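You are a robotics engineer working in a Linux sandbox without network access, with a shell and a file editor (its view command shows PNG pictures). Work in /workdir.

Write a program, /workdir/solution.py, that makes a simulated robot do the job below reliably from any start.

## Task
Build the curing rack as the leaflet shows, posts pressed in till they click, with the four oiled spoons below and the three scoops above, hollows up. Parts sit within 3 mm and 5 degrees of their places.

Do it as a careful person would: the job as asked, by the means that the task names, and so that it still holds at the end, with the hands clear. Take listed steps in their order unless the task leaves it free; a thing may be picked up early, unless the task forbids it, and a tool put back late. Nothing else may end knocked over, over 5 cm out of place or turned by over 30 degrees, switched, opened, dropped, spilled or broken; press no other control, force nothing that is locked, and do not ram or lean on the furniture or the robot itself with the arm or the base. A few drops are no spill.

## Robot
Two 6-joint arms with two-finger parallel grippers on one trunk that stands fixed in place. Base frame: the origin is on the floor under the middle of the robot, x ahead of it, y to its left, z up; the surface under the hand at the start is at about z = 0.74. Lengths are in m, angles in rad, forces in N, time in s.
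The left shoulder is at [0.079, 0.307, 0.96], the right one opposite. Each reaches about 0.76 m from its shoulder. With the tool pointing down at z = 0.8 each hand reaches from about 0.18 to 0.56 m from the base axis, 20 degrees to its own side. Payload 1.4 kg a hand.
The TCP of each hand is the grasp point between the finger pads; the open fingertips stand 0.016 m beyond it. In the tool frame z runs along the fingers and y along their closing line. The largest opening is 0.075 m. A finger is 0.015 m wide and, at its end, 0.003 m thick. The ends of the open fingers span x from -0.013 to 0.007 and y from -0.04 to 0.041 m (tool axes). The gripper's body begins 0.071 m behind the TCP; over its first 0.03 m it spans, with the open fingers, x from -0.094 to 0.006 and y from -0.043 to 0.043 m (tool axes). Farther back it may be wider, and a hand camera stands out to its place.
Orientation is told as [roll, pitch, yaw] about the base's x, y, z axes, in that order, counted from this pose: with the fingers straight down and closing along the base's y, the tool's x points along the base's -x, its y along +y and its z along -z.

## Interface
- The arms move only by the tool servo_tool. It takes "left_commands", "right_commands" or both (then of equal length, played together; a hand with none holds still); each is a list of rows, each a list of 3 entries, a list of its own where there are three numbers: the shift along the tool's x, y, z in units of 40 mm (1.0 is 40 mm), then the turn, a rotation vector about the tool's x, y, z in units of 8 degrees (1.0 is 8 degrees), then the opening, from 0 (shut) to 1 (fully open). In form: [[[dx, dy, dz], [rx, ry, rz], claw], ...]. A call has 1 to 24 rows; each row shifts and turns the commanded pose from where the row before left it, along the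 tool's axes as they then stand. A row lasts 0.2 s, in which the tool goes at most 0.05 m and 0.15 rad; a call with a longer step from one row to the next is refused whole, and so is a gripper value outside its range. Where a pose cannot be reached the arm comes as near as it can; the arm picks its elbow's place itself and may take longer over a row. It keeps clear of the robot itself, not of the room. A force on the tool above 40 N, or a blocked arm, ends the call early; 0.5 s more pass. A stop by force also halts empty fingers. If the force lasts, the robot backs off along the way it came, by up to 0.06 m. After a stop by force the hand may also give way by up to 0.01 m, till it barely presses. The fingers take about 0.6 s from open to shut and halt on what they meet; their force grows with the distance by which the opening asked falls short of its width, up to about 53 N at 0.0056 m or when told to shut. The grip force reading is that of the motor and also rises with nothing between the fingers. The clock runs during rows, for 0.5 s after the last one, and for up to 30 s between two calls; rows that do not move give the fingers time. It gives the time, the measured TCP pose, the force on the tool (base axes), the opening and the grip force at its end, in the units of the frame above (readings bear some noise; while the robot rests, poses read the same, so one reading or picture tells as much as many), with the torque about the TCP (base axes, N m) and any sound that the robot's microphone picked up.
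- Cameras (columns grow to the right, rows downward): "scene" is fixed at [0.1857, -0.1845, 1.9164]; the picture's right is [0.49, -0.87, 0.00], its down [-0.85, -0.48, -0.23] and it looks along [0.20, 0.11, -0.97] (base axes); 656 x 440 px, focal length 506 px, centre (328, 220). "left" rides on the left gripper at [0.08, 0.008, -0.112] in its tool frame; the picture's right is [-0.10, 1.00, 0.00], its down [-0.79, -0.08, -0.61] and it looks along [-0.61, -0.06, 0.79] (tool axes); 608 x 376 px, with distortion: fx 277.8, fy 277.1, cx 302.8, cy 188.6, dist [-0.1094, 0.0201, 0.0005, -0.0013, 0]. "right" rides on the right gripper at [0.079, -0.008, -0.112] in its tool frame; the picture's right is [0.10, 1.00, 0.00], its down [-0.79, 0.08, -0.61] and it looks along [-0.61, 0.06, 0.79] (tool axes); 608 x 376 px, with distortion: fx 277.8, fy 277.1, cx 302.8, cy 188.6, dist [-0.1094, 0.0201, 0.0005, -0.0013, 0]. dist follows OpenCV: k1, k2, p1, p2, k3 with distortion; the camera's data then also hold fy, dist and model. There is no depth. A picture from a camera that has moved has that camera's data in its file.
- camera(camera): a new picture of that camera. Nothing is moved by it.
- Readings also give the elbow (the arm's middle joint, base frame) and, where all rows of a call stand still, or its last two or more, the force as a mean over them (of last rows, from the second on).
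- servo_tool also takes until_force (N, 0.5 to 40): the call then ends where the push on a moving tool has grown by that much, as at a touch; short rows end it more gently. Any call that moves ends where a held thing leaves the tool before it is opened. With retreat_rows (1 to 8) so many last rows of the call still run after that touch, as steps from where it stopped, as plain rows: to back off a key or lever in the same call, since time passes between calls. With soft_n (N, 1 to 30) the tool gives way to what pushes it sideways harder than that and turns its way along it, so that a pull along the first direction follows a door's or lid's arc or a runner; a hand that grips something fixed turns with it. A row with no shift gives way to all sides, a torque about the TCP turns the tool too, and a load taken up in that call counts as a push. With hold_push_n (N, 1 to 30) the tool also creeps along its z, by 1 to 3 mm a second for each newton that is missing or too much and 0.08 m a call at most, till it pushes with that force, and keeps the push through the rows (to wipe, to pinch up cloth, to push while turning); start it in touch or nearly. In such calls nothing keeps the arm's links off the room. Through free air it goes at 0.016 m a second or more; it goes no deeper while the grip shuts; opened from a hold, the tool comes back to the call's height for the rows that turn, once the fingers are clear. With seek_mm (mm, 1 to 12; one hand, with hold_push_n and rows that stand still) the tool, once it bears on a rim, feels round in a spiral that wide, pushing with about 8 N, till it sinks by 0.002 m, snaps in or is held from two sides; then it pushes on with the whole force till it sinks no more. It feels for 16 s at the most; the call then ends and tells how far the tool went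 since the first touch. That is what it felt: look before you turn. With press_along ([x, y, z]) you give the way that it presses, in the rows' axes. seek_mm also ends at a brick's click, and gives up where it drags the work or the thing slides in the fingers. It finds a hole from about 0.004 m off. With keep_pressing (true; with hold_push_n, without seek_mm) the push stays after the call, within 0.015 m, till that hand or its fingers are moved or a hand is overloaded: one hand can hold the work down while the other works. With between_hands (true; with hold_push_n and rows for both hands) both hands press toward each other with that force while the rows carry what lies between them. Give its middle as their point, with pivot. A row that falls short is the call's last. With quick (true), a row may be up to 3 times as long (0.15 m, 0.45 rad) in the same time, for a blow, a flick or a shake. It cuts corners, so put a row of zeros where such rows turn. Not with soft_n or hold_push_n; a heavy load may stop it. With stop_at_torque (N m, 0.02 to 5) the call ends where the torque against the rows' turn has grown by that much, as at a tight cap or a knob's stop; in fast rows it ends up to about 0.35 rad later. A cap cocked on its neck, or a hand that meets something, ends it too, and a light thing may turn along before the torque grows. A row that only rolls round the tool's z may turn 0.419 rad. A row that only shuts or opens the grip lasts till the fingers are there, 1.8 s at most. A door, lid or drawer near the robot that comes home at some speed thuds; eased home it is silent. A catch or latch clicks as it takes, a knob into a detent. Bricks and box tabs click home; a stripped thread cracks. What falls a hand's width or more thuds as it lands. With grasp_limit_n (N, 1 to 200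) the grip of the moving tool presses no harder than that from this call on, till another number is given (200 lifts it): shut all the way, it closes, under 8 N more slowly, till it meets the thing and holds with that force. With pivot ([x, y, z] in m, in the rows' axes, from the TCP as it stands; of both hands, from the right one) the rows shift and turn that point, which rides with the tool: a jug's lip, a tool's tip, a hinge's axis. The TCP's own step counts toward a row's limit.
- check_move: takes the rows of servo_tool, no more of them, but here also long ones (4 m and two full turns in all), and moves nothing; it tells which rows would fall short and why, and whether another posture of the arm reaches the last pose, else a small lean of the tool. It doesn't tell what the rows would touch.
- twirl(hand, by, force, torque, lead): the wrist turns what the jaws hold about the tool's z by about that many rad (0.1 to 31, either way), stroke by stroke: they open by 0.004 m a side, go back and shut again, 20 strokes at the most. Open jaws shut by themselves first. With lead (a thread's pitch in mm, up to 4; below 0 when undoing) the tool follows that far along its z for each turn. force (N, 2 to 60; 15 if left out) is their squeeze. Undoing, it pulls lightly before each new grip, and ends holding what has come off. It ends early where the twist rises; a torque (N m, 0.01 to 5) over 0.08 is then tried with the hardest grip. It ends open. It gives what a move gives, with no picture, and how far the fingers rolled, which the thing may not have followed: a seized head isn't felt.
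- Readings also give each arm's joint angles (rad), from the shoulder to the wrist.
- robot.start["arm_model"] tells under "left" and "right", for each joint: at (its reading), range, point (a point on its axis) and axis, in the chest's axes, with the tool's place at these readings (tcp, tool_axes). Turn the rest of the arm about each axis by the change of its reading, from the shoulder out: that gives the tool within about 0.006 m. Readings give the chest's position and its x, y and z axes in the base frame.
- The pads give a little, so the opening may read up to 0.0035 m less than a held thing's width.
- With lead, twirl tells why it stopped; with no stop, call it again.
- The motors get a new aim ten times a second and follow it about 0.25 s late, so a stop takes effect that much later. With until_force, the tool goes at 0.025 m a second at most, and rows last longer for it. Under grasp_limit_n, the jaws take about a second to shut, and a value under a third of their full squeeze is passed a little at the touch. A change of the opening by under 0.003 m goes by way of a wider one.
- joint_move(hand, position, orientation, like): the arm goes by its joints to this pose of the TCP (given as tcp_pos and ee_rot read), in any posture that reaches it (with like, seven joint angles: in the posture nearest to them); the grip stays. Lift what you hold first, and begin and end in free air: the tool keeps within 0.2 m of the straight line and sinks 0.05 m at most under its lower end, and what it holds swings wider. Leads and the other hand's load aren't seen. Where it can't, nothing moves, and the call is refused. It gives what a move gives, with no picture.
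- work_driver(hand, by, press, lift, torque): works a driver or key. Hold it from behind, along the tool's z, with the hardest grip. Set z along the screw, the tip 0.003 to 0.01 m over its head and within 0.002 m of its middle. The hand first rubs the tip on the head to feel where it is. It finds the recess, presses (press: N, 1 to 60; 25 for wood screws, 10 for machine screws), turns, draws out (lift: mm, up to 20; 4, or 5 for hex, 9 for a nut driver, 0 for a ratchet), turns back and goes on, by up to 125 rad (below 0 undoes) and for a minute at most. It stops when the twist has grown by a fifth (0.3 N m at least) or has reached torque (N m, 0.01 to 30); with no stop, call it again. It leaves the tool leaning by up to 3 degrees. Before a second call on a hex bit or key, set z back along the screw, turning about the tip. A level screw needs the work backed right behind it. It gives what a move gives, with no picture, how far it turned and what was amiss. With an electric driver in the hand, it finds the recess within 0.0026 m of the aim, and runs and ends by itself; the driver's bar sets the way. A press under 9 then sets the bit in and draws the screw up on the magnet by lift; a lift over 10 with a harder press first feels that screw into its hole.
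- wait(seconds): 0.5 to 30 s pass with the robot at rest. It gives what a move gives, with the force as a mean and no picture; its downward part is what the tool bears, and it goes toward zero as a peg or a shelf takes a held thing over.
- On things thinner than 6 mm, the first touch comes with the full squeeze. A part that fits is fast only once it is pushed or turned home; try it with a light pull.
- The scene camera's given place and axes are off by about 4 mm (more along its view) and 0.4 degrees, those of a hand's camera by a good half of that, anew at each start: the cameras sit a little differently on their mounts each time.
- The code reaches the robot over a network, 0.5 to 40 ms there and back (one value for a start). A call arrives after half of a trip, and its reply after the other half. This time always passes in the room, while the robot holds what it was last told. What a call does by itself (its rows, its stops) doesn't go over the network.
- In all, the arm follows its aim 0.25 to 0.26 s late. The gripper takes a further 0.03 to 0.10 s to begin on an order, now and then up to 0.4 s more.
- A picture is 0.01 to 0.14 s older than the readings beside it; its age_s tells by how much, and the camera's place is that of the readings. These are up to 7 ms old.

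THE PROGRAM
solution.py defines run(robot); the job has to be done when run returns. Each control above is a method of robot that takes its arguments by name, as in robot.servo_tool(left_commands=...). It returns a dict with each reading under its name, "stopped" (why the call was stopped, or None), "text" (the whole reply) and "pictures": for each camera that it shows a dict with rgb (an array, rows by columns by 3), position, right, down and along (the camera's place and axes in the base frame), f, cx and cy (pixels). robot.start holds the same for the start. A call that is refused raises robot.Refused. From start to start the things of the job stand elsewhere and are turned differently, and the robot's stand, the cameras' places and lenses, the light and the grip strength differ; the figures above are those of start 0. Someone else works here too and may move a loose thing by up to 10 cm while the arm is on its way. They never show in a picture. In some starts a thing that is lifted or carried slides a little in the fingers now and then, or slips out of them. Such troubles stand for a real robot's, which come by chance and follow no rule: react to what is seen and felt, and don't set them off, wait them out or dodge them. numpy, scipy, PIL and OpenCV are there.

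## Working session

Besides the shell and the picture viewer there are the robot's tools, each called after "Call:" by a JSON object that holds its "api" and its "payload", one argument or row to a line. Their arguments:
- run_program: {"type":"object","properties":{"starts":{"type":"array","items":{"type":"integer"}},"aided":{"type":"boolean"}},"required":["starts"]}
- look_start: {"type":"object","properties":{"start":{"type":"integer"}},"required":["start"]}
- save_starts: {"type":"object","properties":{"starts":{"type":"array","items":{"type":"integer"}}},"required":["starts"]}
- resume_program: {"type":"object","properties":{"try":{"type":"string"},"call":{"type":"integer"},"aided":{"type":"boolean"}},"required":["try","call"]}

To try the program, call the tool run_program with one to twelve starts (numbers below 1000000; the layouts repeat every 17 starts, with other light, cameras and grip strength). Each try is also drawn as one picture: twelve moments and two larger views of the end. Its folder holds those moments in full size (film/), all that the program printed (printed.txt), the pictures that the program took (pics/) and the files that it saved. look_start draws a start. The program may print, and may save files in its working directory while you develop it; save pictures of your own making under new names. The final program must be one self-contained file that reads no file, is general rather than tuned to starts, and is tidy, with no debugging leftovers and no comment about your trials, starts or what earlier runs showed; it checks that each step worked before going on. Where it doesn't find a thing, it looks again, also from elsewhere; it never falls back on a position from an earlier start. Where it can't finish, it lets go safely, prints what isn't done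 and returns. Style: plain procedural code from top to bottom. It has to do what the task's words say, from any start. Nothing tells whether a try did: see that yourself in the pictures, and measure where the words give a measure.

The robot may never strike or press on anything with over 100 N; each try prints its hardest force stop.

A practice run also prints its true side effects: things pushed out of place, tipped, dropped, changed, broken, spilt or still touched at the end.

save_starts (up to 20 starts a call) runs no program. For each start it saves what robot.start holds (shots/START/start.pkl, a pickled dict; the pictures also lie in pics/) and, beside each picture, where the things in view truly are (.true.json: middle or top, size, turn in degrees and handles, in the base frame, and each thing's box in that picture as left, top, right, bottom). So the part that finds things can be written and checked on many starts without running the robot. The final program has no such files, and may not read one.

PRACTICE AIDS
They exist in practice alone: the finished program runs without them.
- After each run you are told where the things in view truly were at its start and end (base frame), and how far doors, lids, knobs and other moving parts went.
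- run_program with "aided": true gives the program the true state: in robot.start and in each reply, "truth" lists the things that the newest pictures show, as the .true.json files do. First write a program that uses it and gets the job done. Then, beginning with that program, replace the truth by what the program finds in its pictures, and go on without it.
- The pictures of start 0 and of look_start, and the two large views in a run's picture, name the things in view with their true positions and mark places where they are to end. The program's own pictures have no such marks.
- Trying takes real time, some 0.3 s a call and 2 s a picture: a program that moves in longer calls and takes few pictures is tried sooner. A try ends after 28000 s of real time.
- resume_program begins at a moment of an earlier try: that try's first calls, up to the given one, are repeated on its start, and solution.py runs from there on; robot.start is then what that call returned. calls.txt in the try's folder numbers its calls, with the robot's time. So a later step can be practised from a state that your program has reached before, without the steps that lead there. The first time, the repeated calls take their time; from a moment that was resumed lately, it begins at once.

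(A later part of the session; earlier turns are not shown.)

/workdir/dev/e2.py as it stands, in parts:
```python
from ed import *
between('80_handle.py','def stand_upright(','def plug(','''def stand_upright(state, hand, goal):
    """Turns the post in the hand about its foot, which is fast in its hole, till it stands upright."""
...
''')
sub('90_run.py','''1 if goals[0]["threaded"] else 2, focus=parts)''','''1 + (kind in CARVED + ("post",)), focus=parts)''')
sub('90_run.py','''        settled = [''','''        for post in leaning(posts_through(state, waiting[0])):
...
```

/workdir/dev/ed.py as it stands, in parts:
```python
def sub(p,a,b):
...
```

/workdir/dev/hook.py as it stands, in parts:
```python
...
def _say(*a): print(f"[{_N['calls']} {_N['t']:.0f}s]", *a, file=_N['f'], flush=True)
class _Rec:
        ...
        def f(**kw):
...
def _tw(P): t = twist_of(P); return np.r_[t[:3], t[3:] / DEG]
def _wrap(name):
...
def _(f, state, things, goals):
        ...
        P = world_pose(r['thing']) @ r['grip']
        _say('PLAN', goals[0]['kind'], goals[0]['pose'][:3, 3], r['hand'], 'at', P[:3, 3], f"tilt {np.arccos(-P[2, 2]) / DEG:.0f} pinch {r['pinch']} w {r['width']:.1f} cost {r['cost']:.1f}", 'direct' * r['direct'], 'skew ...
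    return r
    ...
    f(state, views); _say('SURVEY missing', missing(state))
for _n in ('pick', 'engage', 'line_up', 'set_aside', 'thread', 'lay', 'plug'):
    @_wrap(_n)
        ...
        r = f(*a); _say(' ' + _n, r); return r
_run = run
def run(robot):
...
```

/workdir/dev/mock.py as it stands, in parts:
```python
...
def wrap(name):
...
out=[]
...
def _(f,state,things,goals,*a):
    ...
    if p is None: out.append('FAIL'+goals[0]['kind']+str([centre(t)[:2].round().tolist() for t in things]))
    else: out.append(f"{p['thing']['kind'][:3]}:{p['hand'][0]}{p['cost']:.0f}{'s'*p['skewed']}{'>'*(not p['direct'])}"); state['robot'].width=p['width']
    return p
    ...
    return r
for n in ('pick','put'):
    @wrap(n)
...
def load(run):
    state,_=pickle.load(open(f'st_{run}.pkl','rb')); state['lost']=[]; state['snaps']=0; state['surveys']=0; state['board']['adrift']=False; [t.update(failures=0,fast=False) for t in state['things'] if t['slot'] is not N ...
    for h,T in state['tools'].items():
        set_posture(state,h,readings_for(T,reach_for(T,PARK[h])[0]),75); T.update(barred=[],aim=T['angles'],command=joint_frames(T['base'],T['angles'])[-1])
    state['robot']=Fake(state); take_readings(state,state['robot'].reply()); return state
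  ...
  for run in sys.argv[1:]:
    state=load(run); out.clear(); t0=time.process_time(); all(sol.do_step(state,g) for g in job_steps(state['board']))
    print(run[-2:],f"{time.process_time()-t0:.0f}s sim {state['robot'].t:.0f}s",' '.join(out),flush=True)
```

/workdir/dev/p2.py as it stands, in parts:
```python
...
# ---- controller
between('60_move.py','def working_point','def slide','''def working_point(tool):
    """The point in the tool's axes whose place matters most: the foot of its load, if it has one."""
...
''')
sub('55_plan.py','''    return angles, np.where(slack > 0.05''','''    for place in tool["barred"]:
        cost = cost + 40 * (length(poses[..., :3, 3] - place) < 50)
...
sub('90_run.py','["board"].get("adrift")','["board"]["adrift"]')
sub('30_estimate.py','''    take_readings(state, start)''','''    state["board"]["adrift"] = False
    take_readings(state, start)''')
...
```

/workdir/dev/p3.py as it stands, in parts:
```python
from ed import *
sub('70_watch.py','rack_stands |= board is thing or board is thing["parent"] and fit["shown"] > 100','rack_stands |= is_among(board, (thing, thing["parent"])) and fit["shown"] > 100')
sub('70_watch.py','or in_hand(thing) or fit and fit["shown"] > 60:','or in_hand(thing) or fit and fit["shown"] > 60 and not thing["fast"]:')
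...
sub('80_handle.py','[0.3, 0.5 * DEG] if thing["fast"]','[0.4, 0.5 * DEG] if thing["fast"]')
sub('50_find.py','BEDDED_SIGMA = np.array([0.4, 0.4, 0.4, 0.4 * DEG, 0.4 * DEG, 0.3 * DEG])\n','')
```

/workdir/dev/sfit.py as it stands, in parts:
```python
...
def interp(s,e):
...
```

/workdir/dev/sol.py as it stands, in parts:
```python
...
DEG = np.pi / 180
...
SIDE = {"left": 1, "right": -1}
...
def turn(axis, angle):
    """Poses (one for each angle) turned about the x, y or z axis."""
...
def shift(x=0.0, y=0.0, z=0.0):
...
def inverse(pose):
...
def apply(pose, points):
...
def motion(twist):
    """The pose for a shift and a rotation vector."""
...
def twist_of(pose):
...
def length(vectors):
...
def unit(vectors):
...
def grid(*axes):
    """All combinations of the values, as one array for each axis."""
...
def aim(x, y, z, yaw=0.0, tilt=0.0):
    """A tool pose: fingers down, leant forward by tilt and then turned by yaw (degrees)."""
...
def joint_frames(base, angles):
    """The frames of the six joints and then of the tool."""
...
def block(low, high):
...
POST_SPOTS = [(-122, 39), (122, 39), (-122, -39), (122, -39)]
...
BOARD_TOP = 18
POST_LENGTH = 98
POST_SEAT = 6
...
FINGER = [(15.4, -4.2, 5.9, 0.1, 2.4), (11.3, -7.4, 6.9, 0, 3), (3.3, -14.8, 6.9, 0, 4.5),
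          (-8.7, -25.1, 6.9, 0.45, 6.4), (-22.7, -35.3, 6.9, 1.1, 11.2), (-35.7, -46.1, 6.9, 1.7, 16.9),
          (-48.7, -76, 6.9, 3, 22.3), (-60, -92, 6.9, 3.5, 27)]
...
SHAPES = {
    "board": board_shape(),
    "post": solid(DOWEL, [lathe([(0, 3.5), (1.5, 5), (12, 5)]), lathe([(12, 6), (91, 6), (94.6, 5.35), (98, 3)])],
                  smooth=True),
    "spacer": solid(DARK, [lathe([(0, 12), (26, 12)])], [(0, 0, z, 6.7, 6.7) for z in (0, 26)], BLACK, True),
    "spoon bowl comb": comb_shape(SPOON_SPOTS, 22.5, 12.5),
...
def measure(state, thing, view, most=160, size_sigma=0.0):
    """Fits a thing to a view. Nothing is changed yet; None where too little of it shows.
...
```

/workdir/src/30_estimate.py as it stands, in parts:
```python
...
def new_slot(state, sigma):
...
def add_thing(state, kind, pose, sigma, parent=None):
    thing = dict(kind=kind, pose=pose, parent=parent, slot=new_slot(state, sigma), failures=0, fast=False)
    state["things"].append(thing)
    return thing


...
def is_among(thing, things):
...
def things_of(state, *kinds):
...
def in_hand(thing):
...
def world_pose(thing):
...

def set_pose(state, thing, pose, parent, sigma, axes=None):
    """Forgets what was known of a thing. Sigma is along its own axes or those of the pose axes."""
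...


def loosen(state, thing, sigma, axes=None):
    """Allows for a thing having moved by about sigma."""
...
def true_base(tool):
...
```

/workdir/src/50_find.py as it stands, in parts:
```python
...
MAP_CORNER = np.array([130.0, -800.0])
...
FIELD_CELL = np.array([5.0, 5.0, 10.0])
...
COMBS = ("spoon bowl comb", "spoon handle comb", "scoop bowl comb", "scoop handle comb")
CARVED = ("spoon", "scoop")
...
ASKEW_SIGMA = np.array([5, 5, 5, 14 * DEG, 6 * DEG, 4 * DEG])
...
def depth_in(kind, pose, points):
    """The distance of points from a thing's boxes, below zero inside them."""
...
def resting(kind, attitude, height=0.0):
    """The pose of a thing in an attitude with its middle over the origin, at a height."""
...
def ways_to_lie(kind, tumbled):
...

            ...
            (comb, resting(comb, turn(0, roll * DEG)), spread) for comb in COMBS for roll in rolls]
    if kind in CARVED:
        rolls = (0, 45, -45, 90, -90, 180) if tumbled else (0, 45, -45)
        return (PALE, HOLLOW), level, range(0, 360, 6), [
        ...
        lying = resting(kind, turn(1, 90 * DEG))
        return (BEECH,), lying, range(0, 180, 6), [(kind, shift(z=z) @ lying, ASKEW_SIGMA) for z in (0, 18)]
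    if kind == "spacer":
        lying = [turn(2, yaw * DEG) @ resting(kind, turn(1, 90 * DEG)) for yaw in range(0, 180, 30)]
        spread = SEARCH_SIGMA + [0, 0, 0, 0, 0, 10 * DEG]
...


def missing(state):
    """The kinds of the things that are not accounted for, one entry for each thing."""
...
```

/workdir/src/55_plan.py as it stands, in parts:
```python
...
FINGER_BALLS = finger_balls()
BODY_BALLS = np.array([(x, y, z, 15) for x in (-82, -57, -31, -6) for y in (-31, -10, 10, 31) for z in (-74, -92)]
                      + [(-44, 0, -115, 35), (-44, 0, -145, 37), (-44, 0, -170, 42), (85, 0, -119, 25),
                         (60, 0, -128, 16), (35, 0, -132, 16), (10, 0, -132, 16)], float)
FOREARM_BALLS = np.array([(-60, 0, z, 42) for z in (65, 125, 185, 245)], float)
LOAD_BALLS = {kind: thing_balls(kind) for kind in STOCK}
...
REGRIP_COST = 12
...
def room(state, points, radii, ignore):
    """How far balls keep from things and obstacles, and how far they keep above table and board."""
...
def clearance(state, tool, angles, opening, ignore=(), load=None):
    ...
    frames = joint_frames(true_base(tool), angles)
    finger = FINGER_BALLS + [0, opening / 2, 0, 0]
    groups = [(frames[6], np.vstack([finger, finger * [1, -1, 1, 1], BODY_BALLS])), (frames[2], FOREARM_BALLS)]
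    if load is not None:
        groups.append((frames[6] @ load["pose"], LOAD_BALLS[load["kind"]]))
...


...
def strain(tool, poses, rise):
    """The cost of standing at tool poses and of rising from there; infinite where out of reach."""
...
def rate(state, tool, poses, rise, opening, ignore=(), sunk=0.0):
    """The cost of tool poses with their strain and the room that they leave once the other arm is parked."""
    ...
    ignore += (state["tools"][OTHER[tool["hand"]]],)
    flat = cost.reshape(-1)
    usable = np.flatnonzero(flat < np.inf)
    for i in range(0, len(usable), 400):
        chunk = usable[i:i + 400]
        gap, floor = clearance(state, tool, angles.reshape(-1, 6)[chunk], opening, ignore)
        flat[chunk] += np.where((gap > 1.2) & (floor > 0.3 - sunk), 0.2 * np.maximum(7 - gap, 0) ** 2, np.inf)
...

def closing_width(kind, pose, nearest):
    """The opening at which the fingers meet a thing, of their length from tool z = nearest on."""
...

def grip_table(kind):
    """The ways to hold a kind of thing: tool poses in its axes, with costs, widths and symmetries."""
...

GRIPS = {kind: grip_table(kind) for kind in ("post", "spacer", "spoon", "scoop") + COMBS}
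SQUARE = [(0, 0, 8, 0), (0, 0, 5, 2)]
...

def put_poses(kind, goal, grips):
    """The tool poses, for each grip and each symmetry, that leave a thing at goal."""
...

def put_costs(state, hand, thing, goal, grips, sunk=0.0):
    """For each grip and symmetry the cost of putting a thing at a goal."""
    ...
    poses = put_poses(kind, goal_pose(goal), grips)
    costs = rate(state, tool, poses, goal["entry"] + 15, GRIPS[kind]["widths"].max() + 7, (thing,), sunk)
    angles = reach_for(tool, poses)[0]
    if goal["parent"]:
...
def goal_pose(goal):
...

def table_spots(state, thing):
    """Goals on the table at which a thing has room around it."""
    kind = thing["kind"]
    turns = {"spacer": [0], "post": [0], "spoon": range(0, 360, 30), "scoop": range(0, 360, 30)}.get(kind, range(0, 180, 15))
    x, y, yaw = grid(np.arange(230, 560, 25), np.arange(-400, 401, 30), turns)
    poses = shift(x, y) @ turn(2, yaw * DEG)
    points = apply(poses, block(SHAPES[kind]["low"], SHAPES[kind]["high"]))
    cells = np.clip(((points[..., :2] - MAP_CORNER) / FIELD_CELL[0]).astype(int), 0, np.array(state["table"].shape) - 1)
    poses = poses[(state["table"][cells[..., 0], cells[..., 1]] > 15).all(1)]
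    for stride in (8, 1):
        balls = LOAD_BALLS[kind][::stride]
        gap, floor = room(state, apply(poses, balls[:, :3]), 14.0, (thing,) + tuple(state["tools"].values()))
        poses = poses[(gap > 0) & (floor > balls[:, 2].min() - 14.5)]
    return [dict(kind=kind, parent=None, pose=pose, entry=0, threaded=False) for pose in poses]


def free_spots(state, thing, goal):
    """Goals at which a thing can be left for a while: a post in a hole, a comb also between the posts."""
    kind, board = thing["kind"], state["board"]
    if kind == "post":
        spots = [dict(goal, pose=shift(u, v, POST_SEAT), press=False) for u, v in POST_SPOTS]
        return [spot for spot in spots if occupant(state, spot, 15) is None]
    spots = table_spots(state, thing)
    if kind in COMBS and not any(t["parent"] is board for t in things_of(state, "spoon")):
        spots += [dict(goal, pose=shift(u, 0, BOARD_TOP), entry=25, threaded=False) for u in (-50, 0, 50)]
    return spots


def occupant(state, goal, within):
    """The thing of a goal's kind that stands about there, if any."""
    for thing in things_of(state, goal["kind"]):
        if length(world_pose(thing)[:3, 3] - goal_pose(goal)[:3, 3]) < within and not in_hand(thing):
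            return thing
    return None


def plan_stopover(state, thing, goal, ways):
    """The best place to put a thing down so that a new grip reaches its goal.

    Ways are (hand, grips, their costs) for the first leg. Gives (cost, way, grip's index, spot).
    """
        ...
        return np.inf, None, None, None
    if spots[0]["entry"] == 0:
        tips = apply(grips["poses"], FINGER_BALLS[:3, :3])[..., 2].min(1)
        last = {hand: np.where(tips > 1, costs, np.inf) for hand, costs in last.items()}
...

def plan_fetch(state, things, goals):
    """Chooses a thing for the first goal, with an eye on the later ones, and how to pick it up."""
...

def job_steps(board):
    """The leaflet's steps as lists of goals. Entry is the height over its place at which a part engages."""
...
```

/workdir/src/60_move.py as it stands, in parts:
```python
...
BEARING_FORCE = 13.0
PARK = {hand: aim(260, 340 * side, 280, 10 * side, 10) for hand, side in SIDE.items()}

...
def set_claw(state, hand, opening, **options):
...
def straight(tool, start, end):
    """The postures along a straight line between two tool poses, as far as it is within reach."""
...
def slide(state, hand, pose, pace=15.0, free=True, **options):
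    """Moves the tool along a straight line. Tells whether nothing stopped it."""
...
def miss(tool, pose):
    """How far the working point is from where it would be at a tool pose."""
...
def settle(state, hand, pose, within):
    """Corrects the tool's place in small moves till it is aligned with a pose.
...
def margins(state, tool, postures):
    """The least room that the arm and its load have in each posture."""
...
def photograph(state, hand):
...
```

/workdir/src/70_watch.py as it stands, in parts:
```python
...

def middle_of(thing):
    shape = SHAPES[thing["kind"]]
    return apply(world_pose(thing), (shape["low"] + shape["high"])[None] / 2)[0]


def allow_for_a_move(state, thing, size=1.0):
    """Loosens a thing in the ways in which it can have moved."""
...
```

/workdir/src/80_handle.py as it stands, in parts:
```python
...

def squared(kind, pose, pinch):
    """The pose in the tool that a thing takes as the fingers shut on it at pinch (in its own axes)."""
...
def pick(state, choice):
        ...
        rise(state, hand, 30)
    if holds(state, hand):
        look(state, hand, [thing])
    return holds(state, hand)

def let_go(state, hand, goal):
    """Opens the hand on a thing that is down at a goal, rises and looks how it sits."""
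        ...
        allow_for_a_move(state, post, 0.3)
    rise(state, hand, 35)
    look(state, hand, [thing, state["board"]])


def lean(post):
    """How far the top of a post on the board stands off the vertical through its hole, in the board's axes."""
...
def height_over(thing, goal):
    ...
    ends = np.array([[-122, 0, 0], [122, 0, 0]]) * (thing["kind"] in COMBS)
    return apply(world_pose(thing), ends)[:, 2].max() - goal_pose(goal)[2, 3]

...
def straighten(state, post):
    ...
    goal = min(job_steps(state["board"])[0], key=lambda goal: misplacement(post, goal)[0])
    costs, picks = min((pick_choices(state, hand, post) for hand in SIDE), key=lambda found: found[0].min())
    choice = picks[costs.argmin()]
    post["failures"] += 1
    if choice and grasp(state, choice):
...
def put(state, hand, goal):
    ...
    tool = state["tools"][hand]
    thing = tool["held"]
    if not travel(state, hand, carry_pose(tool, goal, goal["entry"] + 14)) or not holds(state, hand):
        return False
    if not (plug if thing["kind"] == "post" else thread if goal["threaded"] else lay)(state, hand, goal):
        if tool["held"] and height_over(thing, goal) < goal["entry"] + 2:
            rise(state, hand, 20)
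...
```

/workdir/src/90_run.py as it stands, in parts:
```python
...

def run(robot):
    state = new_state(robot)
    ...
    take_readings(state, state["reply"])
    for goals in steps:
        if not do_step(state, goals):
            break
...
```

```bash
cd /workdir/dev; cat > e3.py <<'EOF'
from ed import *
# ---- clearance and rate with an opening for each pose
sub('55_plan.py','''    finger = FINGER_BALLS + [0, opening / 2, 0, 0]
    groups = [(frames[6], np.vstack([finger, finger * [1, -1, 1, 1], BODY_BALLS])), (frames[2], FOREARM_BALLS)]
''','''    groups = [(frames[6] @ shift(y=side * opening / 2), FINGER_BALLS * [1, side, 1, 1]) for side in (1, -1)]
    groups += [(frames[6], BODY_BALLS), (frames[2], FOREARM_BALLS)]
''')
sub('55_plan.py','''    flat = cost.reshape(-1)
''','''    flat, opening = cost.reshape(-1), np.broadcast_to(opening, cost.shape).ravel()
''')
sub('55_plan.py','angles.reshape(-1, 6)[chunk], opening, ignore)','angles.reshape(-1, 6)[chunk], opening[chunk], ignore)')
between('55_plan.py','def closing_width(','def grip_table','''def closing_width(kind, poses, nearest, margin=0.0):
    """The opening at which the fingers meet a thing, of their length from tool z = nearest on."""
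    levels = np.array(FINGER)[::-1]
    x, y, z = np.moveaxis(apply(inverse(poses), SHAPES[kind]["points"][::1 + 4 * (margin > 0)]), -1, 0)
    front, back, inner = [np.interp(z, levels[:, 0], column) for column in levels[:, 1:4].T]
    between = (x > front - margin) & (x < back + margin) & (z > nearest) & (z < levels[-1, 0] + margin)
    return 2 * (abs(y) - inner).max(-1, where=between, initial=0)


''')
between('55_plan.py','GRIPS = {kind','def put_poses','''def pinch_table(kind):
    """The places at which a thing can be pinched: middle, the axes across which it is held, width and cost."""
    sideways, upways, round_about = (0, 1, 0), (0, 0, 1), (1, 1, 0)
    if kind == "post":
        pinches = [((0, 0, z), round_about, 12, 0) for z in (45, 62, 76)]
    elif kind == "spacer":
        pinches = [((0, 0, 13), round_about, 24, 0), ((0, 0, 13), upways, 26, 6)]
    elif kind in COMBS:
        pinches = [((x, 0, 10), axes, 22, (x / 35) ** 2) for x in range(-100, 101, 25) for axes in (sideways, upways)]
    else:
        handle, bowl = {"spoon": (((-70, 5), (-45, 5), (-20, 5), (5, 6)), ((57, 0, 10), sideways, 41, 5)),
                        "scoop": (((-45, 6), (-33, 6), (-22, 7), (-13, 8.5)), ((30, 0, 17), round_about, 54, 3))}[kind]
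        pinches = [((x, 0, z), axes, 18, cost + ((x + 5) / 35) ** 2)
                   for x, z in handle for axes, cost in ((sideways, 0), (upways, 2))] + [bowl]
    return [np.array(column, float) for column in zip(*pinches)]


PARTS = ("post", "spacer") + CARVED + COMBS
GRIPS = {kind: grip_table(kind) for kind in PARTS}
PINCHES = {kind: pinch_table(kind) for kind in PARTS}
SLANTS = np.array([aim(0, 0, 0, 0, pitch) @ turn(0, lean * DEG) @ turn(2, roll * DEG) for pitch, lean, roll in
                   zip(*grid((-15, 0, 10, 20, 28, 35, 41, 47, 53), range(-45, 46, 15), range(-112, 113, 14)))])


def squared(pose, choice, share=1.0):
    """The pose in the tool that a thing takes as the fingers shut on it and turn it square, or by a share of that."""
    across = pose[:3, :3] @ unit(pose[1, :3] * choice["axes"])
    axis = np.cross(across, [0, 1, 0])
    point = apply(pose, choice["pinch"][None])[0]
    turned = motion(np.r_[0, 0, 0, share * unit(axis) * np.arcsin(min(length(axis), 1))])
    return shift(point[0], 0, point[2]) @ turned @ shift(*-point) @ pose


def setbacks(thing, poses):
    """The cost of tool poses like those with which the thing was missed before."""
    return 6 * sum((length(poses[..., :3, 3] - missed[:3, 3]) < 14)
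                   & ((poses[..., :3, :3] * missed[:3, :3]).sum((-1, -2)) > 2.88) for missed in thing["missed"])


def pick_choices(state, hand, thing):
    """For each way to hold a thing: the cost of picking it up, and how it is done."""
    kind, pose = thing["kind"], world_pose(thing)
    grips, tool = GRIPS[kind], state["tools"][hand]
    poses = pose @ grips["spins"] @ grips["poses"][:, None]
    best, picks = np.full(len(poses), np.inf), [None] * len(poses)
    for spare, extra in ((8, 0), (5, 2)):
        opening = grips["widths"].max() + 2 * spare
        costs = rate(state, tool, poses, 60, opening) + (grips["costs"] + extra)[:, None] + setbacks(thing, poses)
        for i in np.flatnonzero(costs.min(1) < best):
            best[i] = costs[i].min()
            picks[i] = dict(hand=hand, thing=thing, grip=inverse(pose) @ poses[i, costs[i].argmin()], skew=0,
                            pinch=grips["centres"][i, :3, 3], axes=(kind in ("post", "spacer"), 1, 0),
                            opening=opening, widths=grips["widths"][i] + np.array([-6, 6]))
    return best + state["random"].uniform(0, 2 * thing["failures"], len(best)), picks


def awkward_picks(state, hand, thing):
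    """The best ways to get hold of a thing that lies badly: the fingers come at any angle and turn it as they shut."""
    kind, pose, tool = thing["kind"], world_pose(thing), state["tools"][hand]
    points, axes, widths, costs = PINCHES[kind]
    i, slant, bite = grid(np.arange(len(points)), np.arange(len(SLANTS)), (9, 6.5, 4))
    x, y, _ = middle_of(thing) - tool["base"][:3, 3]
    poses = shift(*apply(pose, points)[i].T) @ turn(2, np.arctan2(y, x)) @ SLANTS[slant] @ shift(-1, 0, bite - FINGER[0][0])
    skews = np.arccos(np.minimum(length(poses[:, :3, 1] @ pose[:3, :3] * axes[i]), 1)) / DEG
    costs = np.where(skews < 45, 2 + costs[i] + (skews / 14) ** 2 + ((9 - bite) / 2.5) ** 2, np.inf) + setbacks(thing, poses)
    guess = costs + strain(tool, poses, 60)[1]
    order, picks = np.argsort(guess)[:min(np.isfinite(guess).sum(), 6000)], []
    for chunk in np.array_split(order, len(order) // 500 + 1):
        grips = inverse(pose) @ poses[chunk]
        spans = closing_width(kind, grips, -60, 2)
        total = costs[chunk] + rate(state, tool, poses[chunk], 60, spans + 12, (thing,))
        total += np.maximum(spans - widths[i[chunk]] - 6, 0) / 2
        body = depth_in(kind, pose, apply(poses[chunk], BODY_BALLS[:, :3])) - BODY_BALLS[:, 3]
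        for k in np.flatnonzero((total < np.inf) & (spans < 63) & (body.min(1, initial=np.inf) > 3)):
            n = chunk[k]
            picks.append(dict(hand=hand, thing=thing, grip=grips[k], skew=skews[n], pinch=points[i[n]], axes=axes[i[n]],
                              opening=spans[k] + 12, widths=(4, spans[k] + 5), cost=total[k]))
        if len(picks) > 150:
            break
    return sorted(picks, key=lambda choice: choice["cost"])[:60]


''')
sub('55_plan.py','''    costs = rate(state, tool, poses, goal["entry"] + 15, GRIPS[kind]["widths"].max() + 7, (thing,), sunk)
''','''    if width is None:
        width = tool["opening"] if in_hand(thing) else GRIPS[kind]["widths"].max()
    costs = rate(state, tool, poses, goal["entry"] + 15, width + 7, (thing,), sunk)
''')
sub('55_plan.py','def put_costs(state, hand, thing, goal, grips, sunk=0.0):','def put_costs(state, hand, thing, goal, grips, sunk=0.0, width=None):')
sub('55_plan.py','width = tool["opening"] if in_hand(thing) else','width = tool["opening"] if tool["held"] is thing and len(grips) == 1 else')
between('55_plan.py','def table_spots(','def occupant','''def table_spots(state, thing):
    """Goals on the table at which a thing has room around it. A post lies there."""
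    kind = thing["kind"]
    turns = [0] if kind == "spacer" else range(0, 180, 15) if kind in COMBS else range(0, 360, 30)
    x, y, yaw = grid(np.arange(230, 560, 25), np.arange(-400, 401, 30), turns)
    level = resting(kind, turn(1, 90 * DEG * (kind == "post")))
    poses = shift(x, y) @ turn(2, yaw * DEG) @ level
    points = apply(poses, block(SHAPES[kind]["low"], SHAPES[kind]["high"]))
    cells = np.clip(((points[..., :2] - MAP_CORNER) / FIELD_CELL[0]).astype(int), 0, np.array(state["table"].shape) - 1)
    poses = poses[(state["table"][cells[..., 0], cells[..., 1]] > 15).all(1)]
    for stride in (8, 1):
        balls = LOAD_BALLS[kind][::stride, :3]
        gap, floor = room(state, apply(poses, balls), 14.0, (thing,) + tuple(state["tools"].values()))
        poses = poses[(gap > 0) & (floor > apply(level, balls)[:, 2].min() - 14.5)]
    return [dict(kind=kind, parent=None, pose=pose, entry=0, threaded=False) for pose in poses]


def free_spots(state, thing, goal):
    """Goals at which a thing can be left for a while: a post also in a hole, a comb also between the posts."""
    kind, board = thing["kind"], state["board"]
    if kind == "post" and not thing["tumbled"]:
        spots = [dict(goal, pose=shift(u, v, POST_SEAT), press=False) for u, v in POST_SPOTS]
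        return [spot for spot in spots if occupant(state, spot, 15) is None]
    spots = table_spots(state, thing)
    if kind in COMBS and not any(t["parent"] is board for t in things_of(state, "spoon")):
        spots += [dict(goal, pose=shift(u, 0, BOARD_TOP), entry=25, threaded=False) for u in (-50, 0, 50)]
    return spots


def plan_set_down(state, hand, thing, grip, width, count=12000):
    """The cost of the best spot on the table for a thing held in a grip, and that spot.

    If the grip doesn't let it down level, it is leant so that it tips the right way up when it is let go.
    """
    kind, random = thing["kind"], state["random"]
    spots = np.array([spot["pose"] for spot in table_spots(state, thing)] or [shift(z=-1000)])
    level = spots[random.integers(len(spots), size=count)]
    roll = random.choice([0, 0, 0, 15, -15, 30, -30, 45, -45, 60, -60], count)
    pitch = random.choice([0, 0, 0, 0, 20, -20, 45, -45], count)
    poses = level @ turn(1, pitch * DEG) @ turn(0, roll * DEG) @ random.choice(GRIPS[kind]["spins"], count)
    corners, middle = SHAPES[kind]["corners"][::3], np.r_[(SHAPES[kind]["low"] + SHAPES[kind]["high"]) / 2, 1]
    lift = random.choice([0, 0, 0, 6, 14], count)
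    poses = shift(z=lift - apply(poses, corners)[..., 2].min(1)) @ poses
    fall = ((poses - level) @ middle)[:, 2]
    costs = rate(state, state["tools"][hand], poses @ grip, 50, width + 10, (thing,), 2) + (roll / 15) ** 2 + fall / 3
    best = costs.argmin()
    return costs[best], dict(kind=kind, parent=None, pose=poses[best], entry=0, threaded=False,
                             leant=bool(roll[best] or pitch[best] or lift[best]))


''')
sub('55_plan.py','''    if spots[0]["entry"] == 0:
''','''    if kind in CARVED:
''')
between('55_plan.py','def plan_fetch(','def job_steps','''def plan_awkward(state, thing, goal):
    """The best awkward pick of a thing, with the cost of getting it on to its goal; None if there is none."""
    picks = []
    for hand in SIDE:
        found = awkward_picks(state, hand, thing)
        if found:
            grips = np.array([inverse(squared(inverse(choice["grip"]), choice)) for choice in found])
            widths = closing_width(thing["kind"], grips, -60, 0.1)[:, None]
            onward = np.minimum(put_costs(state, hand, thing, goal, grips, width=widths).min(1), REGRIP_COST + 6)
            picks += [dict(choice, cost=choice["cost"] + cost) for choice, cost in zip(found, onward)]
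    return min(picks, key=lambda choice: choice["cost"], default=None)


def plan_fetch(state, things, goals):
    """Chooses a thing for the first goal, with an eye on the later ones, and how to pick it up."""
    grips = GRIPS[goals[0]["kind"]]["poses"]
    puts = [{hand: put_costs(state, hand, things[0], goal, grips).min(1) for hand in SIDE} for goal in goals]
    choices = [{hand: pick_choices(state, hand, thing) for hand in SIDE} for thing in things]
    easiest = [min(picks[hand][0].min() for hand in SIDE) for picks in choices]
    direct = np.array([[min(min((picks[hand][0] + put[hand]).min() for hand in SIDE), least + 25, 100)
                        for picks, least in zip(choices, easiest)] for put in puts])
    rows, columns = linear_sum_assignment(direct)
    for j in sorted(range(len(things)), key=lambda j: (j not in columns[rows == 0], direct[0, j])):
        picks = choices[j]
        cost, hand = min(((picks[hand][0] + puts[0][hand]).min(), hand) for hand in SIDE)
        choice = picks[hand][1][(picks[hand][0] + puts[0][hand]).argmin()]
        if cost > REGRIP_COST + 4 and easiest[j] < np.inf:
            detour, way, index, _ = plan_stopover(state, things[j], goals[0], [(h, grips, picks[h][0]) for h in SIDE])
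            if detour + REGRIP_COST < cost:
                cost, choice = detour + REGRIP_COST, picks[way[0]][1][index]
        awkward = plan_awkward(state, things[j], goals[0]) if easiest[j] > 6 or cost == np.inf else None
        if awkward and awkward["cost"] < cost:
            return awkward
        if cost < np.inf:
            return dict(choice, cost=cost)
    return None


def easiest_pick(state, thing):
    """The cost of the easiest way to pick a thing up squarely, and that way."""
    costs, picks = min((pick_choices(state, hand, thing) for hand in SIDE), key=lambda found: found[0].min())
    return costs.min(), picks[costs.argmin()]


''')
sub('30_estimate.py','slot=new_slot(state, sigma), failures=0, fast=False)','slot=new_slot(state, sigma),\n                 failures=0, missed=[], fast=False, tumbled=kind == "post" and parent is None)')
between('70_watch.py','def middle_of(','def allow_for_a_move','')
sub('30_estimate.py','def set_pose(','''def middle_of(thing):
    shape = SHAPES[thing["kind"]]
    return apply(world_pose(thing), (shape["low"] + shape["high"])[None] / 2)[0]


def set_pose(''')
sub('50_find.py','[(kind, shift(z=z) @ lying, ASKEW_SIGMA) for z in (0, 18)]','''[
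            (kind, shift(z=z) @ turn(2, yaw * DEG) @ lying, ASKEW_SIGMA) for z in (0, BOARD_TOP) for yaw in (0, 180)]''')
sub('50_find.py','for yaw in range(0, 180, 30)]','for yaw in range(105, 270, 30)]')
sub('60_move.py','aim(260, 340 * side, 280, 10 * side, 10)','aim(220, 430 * side, 280, 20 * side, 10)')
# ---- handling
between('80_handle.py','def squared(','def let_go','''def way_up(pose):
    """The steepest way in which open fingers at a tool pose draw off what lies between them."""
    return unit([0, 0, 1] - pose[2, 1] * pose[:3, 1] - abs(pose[2, 1]) * pose[:3, 2])


def rise(state, hand, least):
    """Goes up out of a contact by at least so much, and on till the hand and its load are clear."""
    tool = state["tools"][hand]
    if not tool["held"] and abs(tool["pose"][2, 1]) > 0.15:
        slide(state, hand, shift(*25 * way_up(tool["pose"])) @ tool["pose"], 8, False)
    start = tool["pose"]
    column = straight(tool, start, shift(z=130) @ start)
    heights = joint_frames(true_base(tool), column)[-1][:, 2, 3] - start[2, 3]
    clear = (heights >= least) & (margins(state, tool, column) > 9)
    height = heights[clear.argmax()] if clear.any() else min(heights[-1], least + 60)
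    slide(state, hand, shift(z=3) @ start, 8, False)
    slide(state, hand, shift(z=height) @ start, 12, False)


def grasp(state, choice):
    """Shuts a hand on a thing. Gives the poses that it may have in the tool; none if it was missed."""
    hand, thing = choice["hand"], choice["thing"]
    tool, kind, planned = state["tools"][hand], thing["kind"], world_pose(thing) @ choice["grip"]

    def over(height):
        return shift(*height * way_up(planned)) @ world_pose(thing) @ choice["grip"]

    def still_there():
        look(state, hand, [thing])
        change = twist_of(inverse(planned) @ over(0))
        return is_among(thing, state["things"]) and length(change / np.repeat([6, 12 * DEG], 3)) < 1

    top = apply(world_pose(thing), SHAPES[kind]["corners"])[:, 2].max()
    height = min(top + 30 - planned[2, 3], 60)
    if not travel(state, hand, over(height), choice["opening"]):
        thing["missed"].append(planned)
        return []
    if not still_there():
        return []
    slide(state, hand, over(height - 5))
    if slide(state, hand, over(0), until_force=24) and still_there() and length(miss(tool, over(0))) < 8:
        settle(state, hand, over(0), 1.5)
        set_claw(state, hand, 0)
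        if choice["widths"][0] < tool["opening"] < choice["widths"][1]:
            found = inverse(tool["pose"]) @ world_pose(thing)
            poses = [squared(found, choice, share) for share in np.linspace(1, 0, 1 + int(choice["skew"] / 12))]
            set_pose(state, thing, tool["pose"] @ poses[0], tool, GRIP_SIGMA, tool["pose"])
            if kind in CARVED:
                loosen(state, thing, np.array([0.5, 0.5, 1.5, 6 * DEG, 2 * DEG, 2 * DEG]))
            if choice["skew"]:
                loosen(state, thing, 2.5 * GRIP_SIGMA, tool["pose"])
            tool["held"] = thing
            return poses + [pose @ shift(z=POST_LENGTH) @ turn(0, np.pi) for pose in poses if thing["tumbled"]]
        set_claw(state, hand, choice["opening"])
        allow_for_a_move(state, thing)
    thing["missed"].append(planned)
    rise(state, hand, height)
    return []


def pick(state, choice):
    """Picks a thing up and looks how it sits in the hand. Tells whether the hand holds it."""
    hand, thing = choice["hand"], choice["thing"]
    poses = grasp(state, choice)
    if poses:
        thing["fast"] = False
        rise(state, hand, 30)
    if not holds(state, hand):
        return False
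    if len(poses) > 1:
        view, fits = photograph(state, hand), []
        for thing["pose"] in poses:
            fits.append(measure(state, thing, view, size_sigma=0.012))
        thing["pose"] = poses[np.argmax([support_of(fit) ** 2 * evidence_of(fit) for fit in fits])]
    look(state, hand, [thing])
    return True


''')
sub('80_handle.py','''    rise(state, hand, 35)
    look(state, hand, [thing, state["board"]])
''','''    rise(state, hand, 35)
    if goal.get("leant"):
        forget(state, thing)
    look(state, hand, [thing, state["board"]])
''')
sub('80_handle.py','''    return apply(world_pose(thing), ends)[:, 2].max() - goal_pose(goal)[2, 3]''','''    return apply(world_pose(thing) - goal_pose(goal), ends)[:, 2].max()''')
sub('80_handle.py','''    costs, picks = min((pick_choices(state, hand, post) for hand in SIDE), key=lambda found: found[0].min())
    choice = picks[costs.argmin()]
''','''    _, choice = easiest_pick(state, post)
''')
sub('80_handle.py','(plug if thing["kind"] == "post" else thread if goal["threaded"] else lay)','(lay if not goal["threaded"] else plug if thing["kind"] == "post" else thread)')
between('80_handle.py','''        thing = tool["held"]
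        spots = table_spots''','    if holds(state, hand):\n        slide','''        thing = tool["held"]
        cost, spot = plan_set_down(state, hand, thing, inverse(thing["pose"]), tool["opening"])
        if cost < np.inf:
            put(state, hand, spot)
''')
sub('90_run.py','def run(robot):','''def clear_the_way(state, steps):
    """Moves the parts that will be hard to get at once the rack stands before them."""
    for index, goals in enumerate(steps[1:], 1):
        for thing in things_of(state, goals[0]["kind"]):
            for _ in range(3):
                later = dict(state, things=state["things"] + sum(steps[:index], []))
                cost, choice = easiest_pick(state, thing)
                if not is_among(thing, state["things"]) or easiest_pick(later, thing)[0] <= cost + 12:
                    break
                if pick(state, choice):
                    set_aside(state, choice["hand"])


def run(robot):''')
sub('90_run.py','''    for goals in steps:
        if not do_step''','''    clear_the_way(state, steps)
    for goals in steps:
        if not do_step''')
EOF
python e3.py; cd ..; ./build.sh; cd dev; python - <<'EOF'
s=open('mock.py').read()
s=s.replace("t.update(failures=0,fast=False)","t.update(failures=0,fast=False,missed=[],tumbled=False)")
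s=s.replace("{'s'*p['skewed']}{'>'*(not p['direct'])}\"); state['robot'].width=p['width']","{('s%.0f'%p['skew']+'b'*(p['widths'][1]>45))*(p['skew']>0)}\")")
s=s.replace("for n in ('pick','put'):","""@wrap('grasp')
def _(f,state,p):
    state['robot'].width=max(sol.closing_width(p['thing']['kind'],inverse(squared(inverse(p['grip']),p)),-60),p['widths'][0]+1); return f(state,p)
@wrap('let_go')
def _(f,state,hand,goal):
    t=state['tools'][hand]['held']
    if not goal['parent'] or goal['entry']==25 or goal.get('press') is False: out.append('>'+'L'*goal.get('leant',0))
    f(state,hand,dict(goal,leant=False))
    if goal.get('leant'):
        P=t['pose']; t['pose']=shift(*middle_of(t)[:2])@turn(2,np.arctan2(P[1,0],P[0,0]))@resting(t['kind'],np.eye(4))
sol.photograph=lambda *a:None; sol.measure=lambda *a,**k:None
for n in ('pick','put'):""")
s=s.replace("all(sol.do_step(state,g) for g in job_steps(state['board']))","steps=job_steps(state['board']); out.append(str(missing(state)));sol.clear_the_way(state,steps); out.append('|'); ok=all(sol.do_step(state,g) for g in steps); out.append('OK' if ok else 'NOT DONE')")
s=s.replace("    for h,T in state['tools'].items():\n        set_posture","    for t in things_of(state,'post'): t['pose']=shift(z=1)@t['pose']\n    for h,T in state['tools'].items():\n        set_posture")
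open('mock.py','w').write(s)
s=open('hook.py').read()
s=s.replace("""w {r['width']:.1f} cost {r['cost']:.1f}", 'direct' * r['direct'], 'skewed' * r['skewed'])""","""w {r['widths'][1]:.1f} cost {r['cost']:.1f} skew {r['skew']:.0f} roll {np.arcsin(P[2, 1]) / DEG:.0f}")""")
s=s.replace("('pick', 'engage',","('pick', 'straighten', 'clear_the_way', 'engage',")
s=s.replace("_run = run","""@_wrap('stand_upright')
def _(f, state, hand, goal):
    t = state['tools'][hand]['held']; a = _tw(inverse(goal_pose(goal)) @ world_pose(t)); f(state, hand, goal); _say('   upright', a, '->', _tw(inverse(goal_pose(goal)) @ world_pose(t)))
@_wrap('leaning')
def _(f, posts):
    r = f(posts)
    if posts: _say('  leans', *[lean(p) for p in posts], len(r))
    return r
_run = run""")
open('hook.py','w').write(s)
EOF
(timeout 550 python mock.py 006_start34 006_start40 006_start42 007_start45 2>&1 | tail -12 > /tmp/a.txt &  timeout 550 python mock.py 007_start50 007_start49 006_start36 006_start39 2>&1 | tail -12 > /tmp/b.txt; wait); cat /tmp/a.txt /tmp/b.txt
```

```text
    state=load(run); out.clear(); t0=time.process_time(); steps=job_steps(state['board']); out.append(str(missing(state)));sol.clear_the_way(state,steps); out.append('|'); ok=all(sol.do_step(state,g) for g in steps); out.append('OK' if ok else 'NOT DONE')
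                                                                                                                                                                                   ~~~~~~~~~~~^^^^^^^^^
  File "/workdir/dev/sol.py", line 2393, in do_step
    choice = plan_fetch(state, things, waiting) if things else None
             ~~~~~~~~~~^^^^^^^^^^^^^^^^^^^^^^^^
  File "/workdir/dev/mock.py", line 19, in <lambda>
    f=getattr(sol,name); setattr(sol,name,lambda *a,**k:g(f,*a,**k))
                                                        ~^^^^^^^^^^
  File "/workdir/dev/mock.py", line 28, in _
    else: out.append(f"{p['thing']['kind'][:3]}:{p['hand'][0]}{p['cost']:.0f}{('s%.0f'%p['skew']+'b'*(p['widths'][1]>45))*(p['skew']>0)}")
                                                                                                 ~~~^^~~~~~~~~~~~~~~~~~~
TypeError: can't multiply sequence by non-int of type 'numpy.bool'
    state=load(run); out.clear(); t0=time.process_time(); steps=job_steps(state['board']); out.append(str(missing(state)));sol.clear_the_way(state,steps); out.append('|'); ok=all(sol.do_step(state,g) for g in steps); out.append('OK' if ok else 'NOT DONE')
                                                                                                                                                                                   ~~~~~~~~~~~^^^^^^^^^
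  File "/workdir/dev/sol.py", line 2393, in do_step
    choice = plan_fetch(state, things, waiting) if things else None
             ~~~~~~~~~~^^^^^^^^^^^^^^^^^^^^^^^^
  File "/workdir/dev/mock.py", line 19, in <lambda>
    f=getattr(sol,name); setattr(sol,name,lambda *a,**k:g(f,*a,**k))
                                                        ~^^^^^^^^^^
  File "/workdir/dev/mock.py", line 28, in _
    else: out.append(f"{p['thing']['kind'][:3]}:{p['hand'][0]}{p['cost']:.0f}{('s%.0f'%p['skew']+'b'*(p['widths'][1]>45))*(p['skew']>0)}")
                                                                                                 ~~~^^~~~~~~~~~~~~~~~~~~
TypeError: can't multiply sequence by non-int of type 'numpy.bool'
```

```bash
cd /workdir; wc -l src/*; grep -ho '^def [a-z_]*' src/* | sort | uniq -d; cd dev; sed -i "s/\*(p\['widths'\]\[1\]>45))\*(p\['skew'\]>0)/*int(p['widths'][1]>45))*int(p['skew']>0)/" mock.py
(timeout 550 python mock.py 006_start34 006_start40 006_start42 007_start45 2>&1 | tail -12 > /tmp/a.txt &  timeout 550 python mock.py 007_start50 007_start49 006_start36 006_start39 2>&1 | tail -12 > /tmp/b.txt; wait); cat /tmp/a.txt /tmp/b.txt
```

```text
   155 src/10_head.py
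   137 src/20_shapes.py
   186 src/30_estimate.py
   284 src/40_fit.py
   398 src/50_find.py
   410 src/55_plan.py
   211 src/60_move.py
   196 src/70_watch.py
   372 src/80_handle.py
    90 src/90_run.py
  2439 total
34 40s sim 744s [] > | pos:r6 pos:r1 pos:r0 pos:r0 spo:r2 > spo:r0 > spo:r4 > spo:l2 > spo:l1 > spo:l2 > spa:l2 > spa:l0 > spa:r5 > spa:r0 > sco:r1 > sco:r0 > sco:l24s1b > sco:r2 > sco:l2 > sco:l6s15 > OK
40 44s sim 785s [] | pos:r13 pos:r7 pos:r1 pos:r0 spo:l3 > spo:r2 > spo:l14 > spo:r1 > spo:l1 > spo:l1 > spo:l1 > spa:l1 > spa:l0 > spa:r1 > spa:r0 > sco:r3 > sco:r1 > sco:l24s0b > sco:r2 > sco:l24s10b > sco:l1 > sco:l2 > OK
42 49s sim 795s [] | pos:r11 pos:r6 pos:r1 pos:r0 spo:l3 > spo:r1 > spo:l14 > spo:r1 > spo:l1 > spo:l1 > spo:l1 > spa:l0 > spa:l0 > spa:r1 > spa:l1 > sco:r3 > sco:r1 > sco:l25s3b >L sco:r15 > sco:l18s17b > sco:l2 > sco:l1 > OK
45 43s sim 729s [] > | pos:r13 pos:r7 pos:r1 pos:r0 spo:l3 > spo:r2 > spo:l5 > spo:l2 > spo:l1 > spo:l1 > spa:l0 > spa:l0 > spa:r6 > spa:r0 > sco:l2 > sco:r1 > sco:l8s4 > sco:l2 > sco:l1 > OK
50 53s sim 799s [] | pos:r6 pos:r3 pos:r1 pos:r0 spo:r2 > spo:r0 > spo:l5 > spo:l1 > spo:l1 > spo:l1 > spa:l1 > spa:l0 > spa:r0 > spa:r0 > sco:r1 > sco:r0 > sco:l24s7b > sco:r2 > sco:l37s11b !pick sco:l43s11b !pick sco:l49s11b !pick sco:l55s11b !pick sco:l61s11b !pick sco:l67s11b !pick sco:l73s11b !pick sco:l79s11b !pick sco:l85s11b !pick sco:l91s11b !pick sco:l97s11b !pick sco:l103s11b !pick sco:l109s11b !pick NOT DONE
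49 29s sim 486s ['spacer'] | pos:l2 pos:l2 pos:r1 pos:r0 spo:l2 > spo:r2 > spo:l15 > spo:l1 > spo:l1 > spo:l1 > spo:l1 > spa:l0 > spa:l1 > spa:l1 > NOT DONE
36 44s sim 760s [] | pos:l12 pos:r8 pos:r0 pos:r0 spo:l1 > spo:r2 > spo:r1 > spo:l1 > spo:l5 > spo:l15 > spo:l1 > spa:l0 > spa:l0 > spa:r1 > spa:l1 > sco:r2 > sco:r1 > sco:l16 > sco:r2 > sco:l11s13b > sco:l1 > OK
39 47s sim 774s [] | pos:l4 pos:l4 pos:r1 pos:r0 spo:l2 > spo:l2 > spo:l1 > spo:l0 > spo:l1 > spo:l1 > spa:l1 > spa:l0 > spa:l1 > spa:l2 > sco:r4 > sco:r9s18 > sco:l17 > sco:l19 > sco:l19 > sco:l2 > sco:l3 > sco:l3 > OK
```

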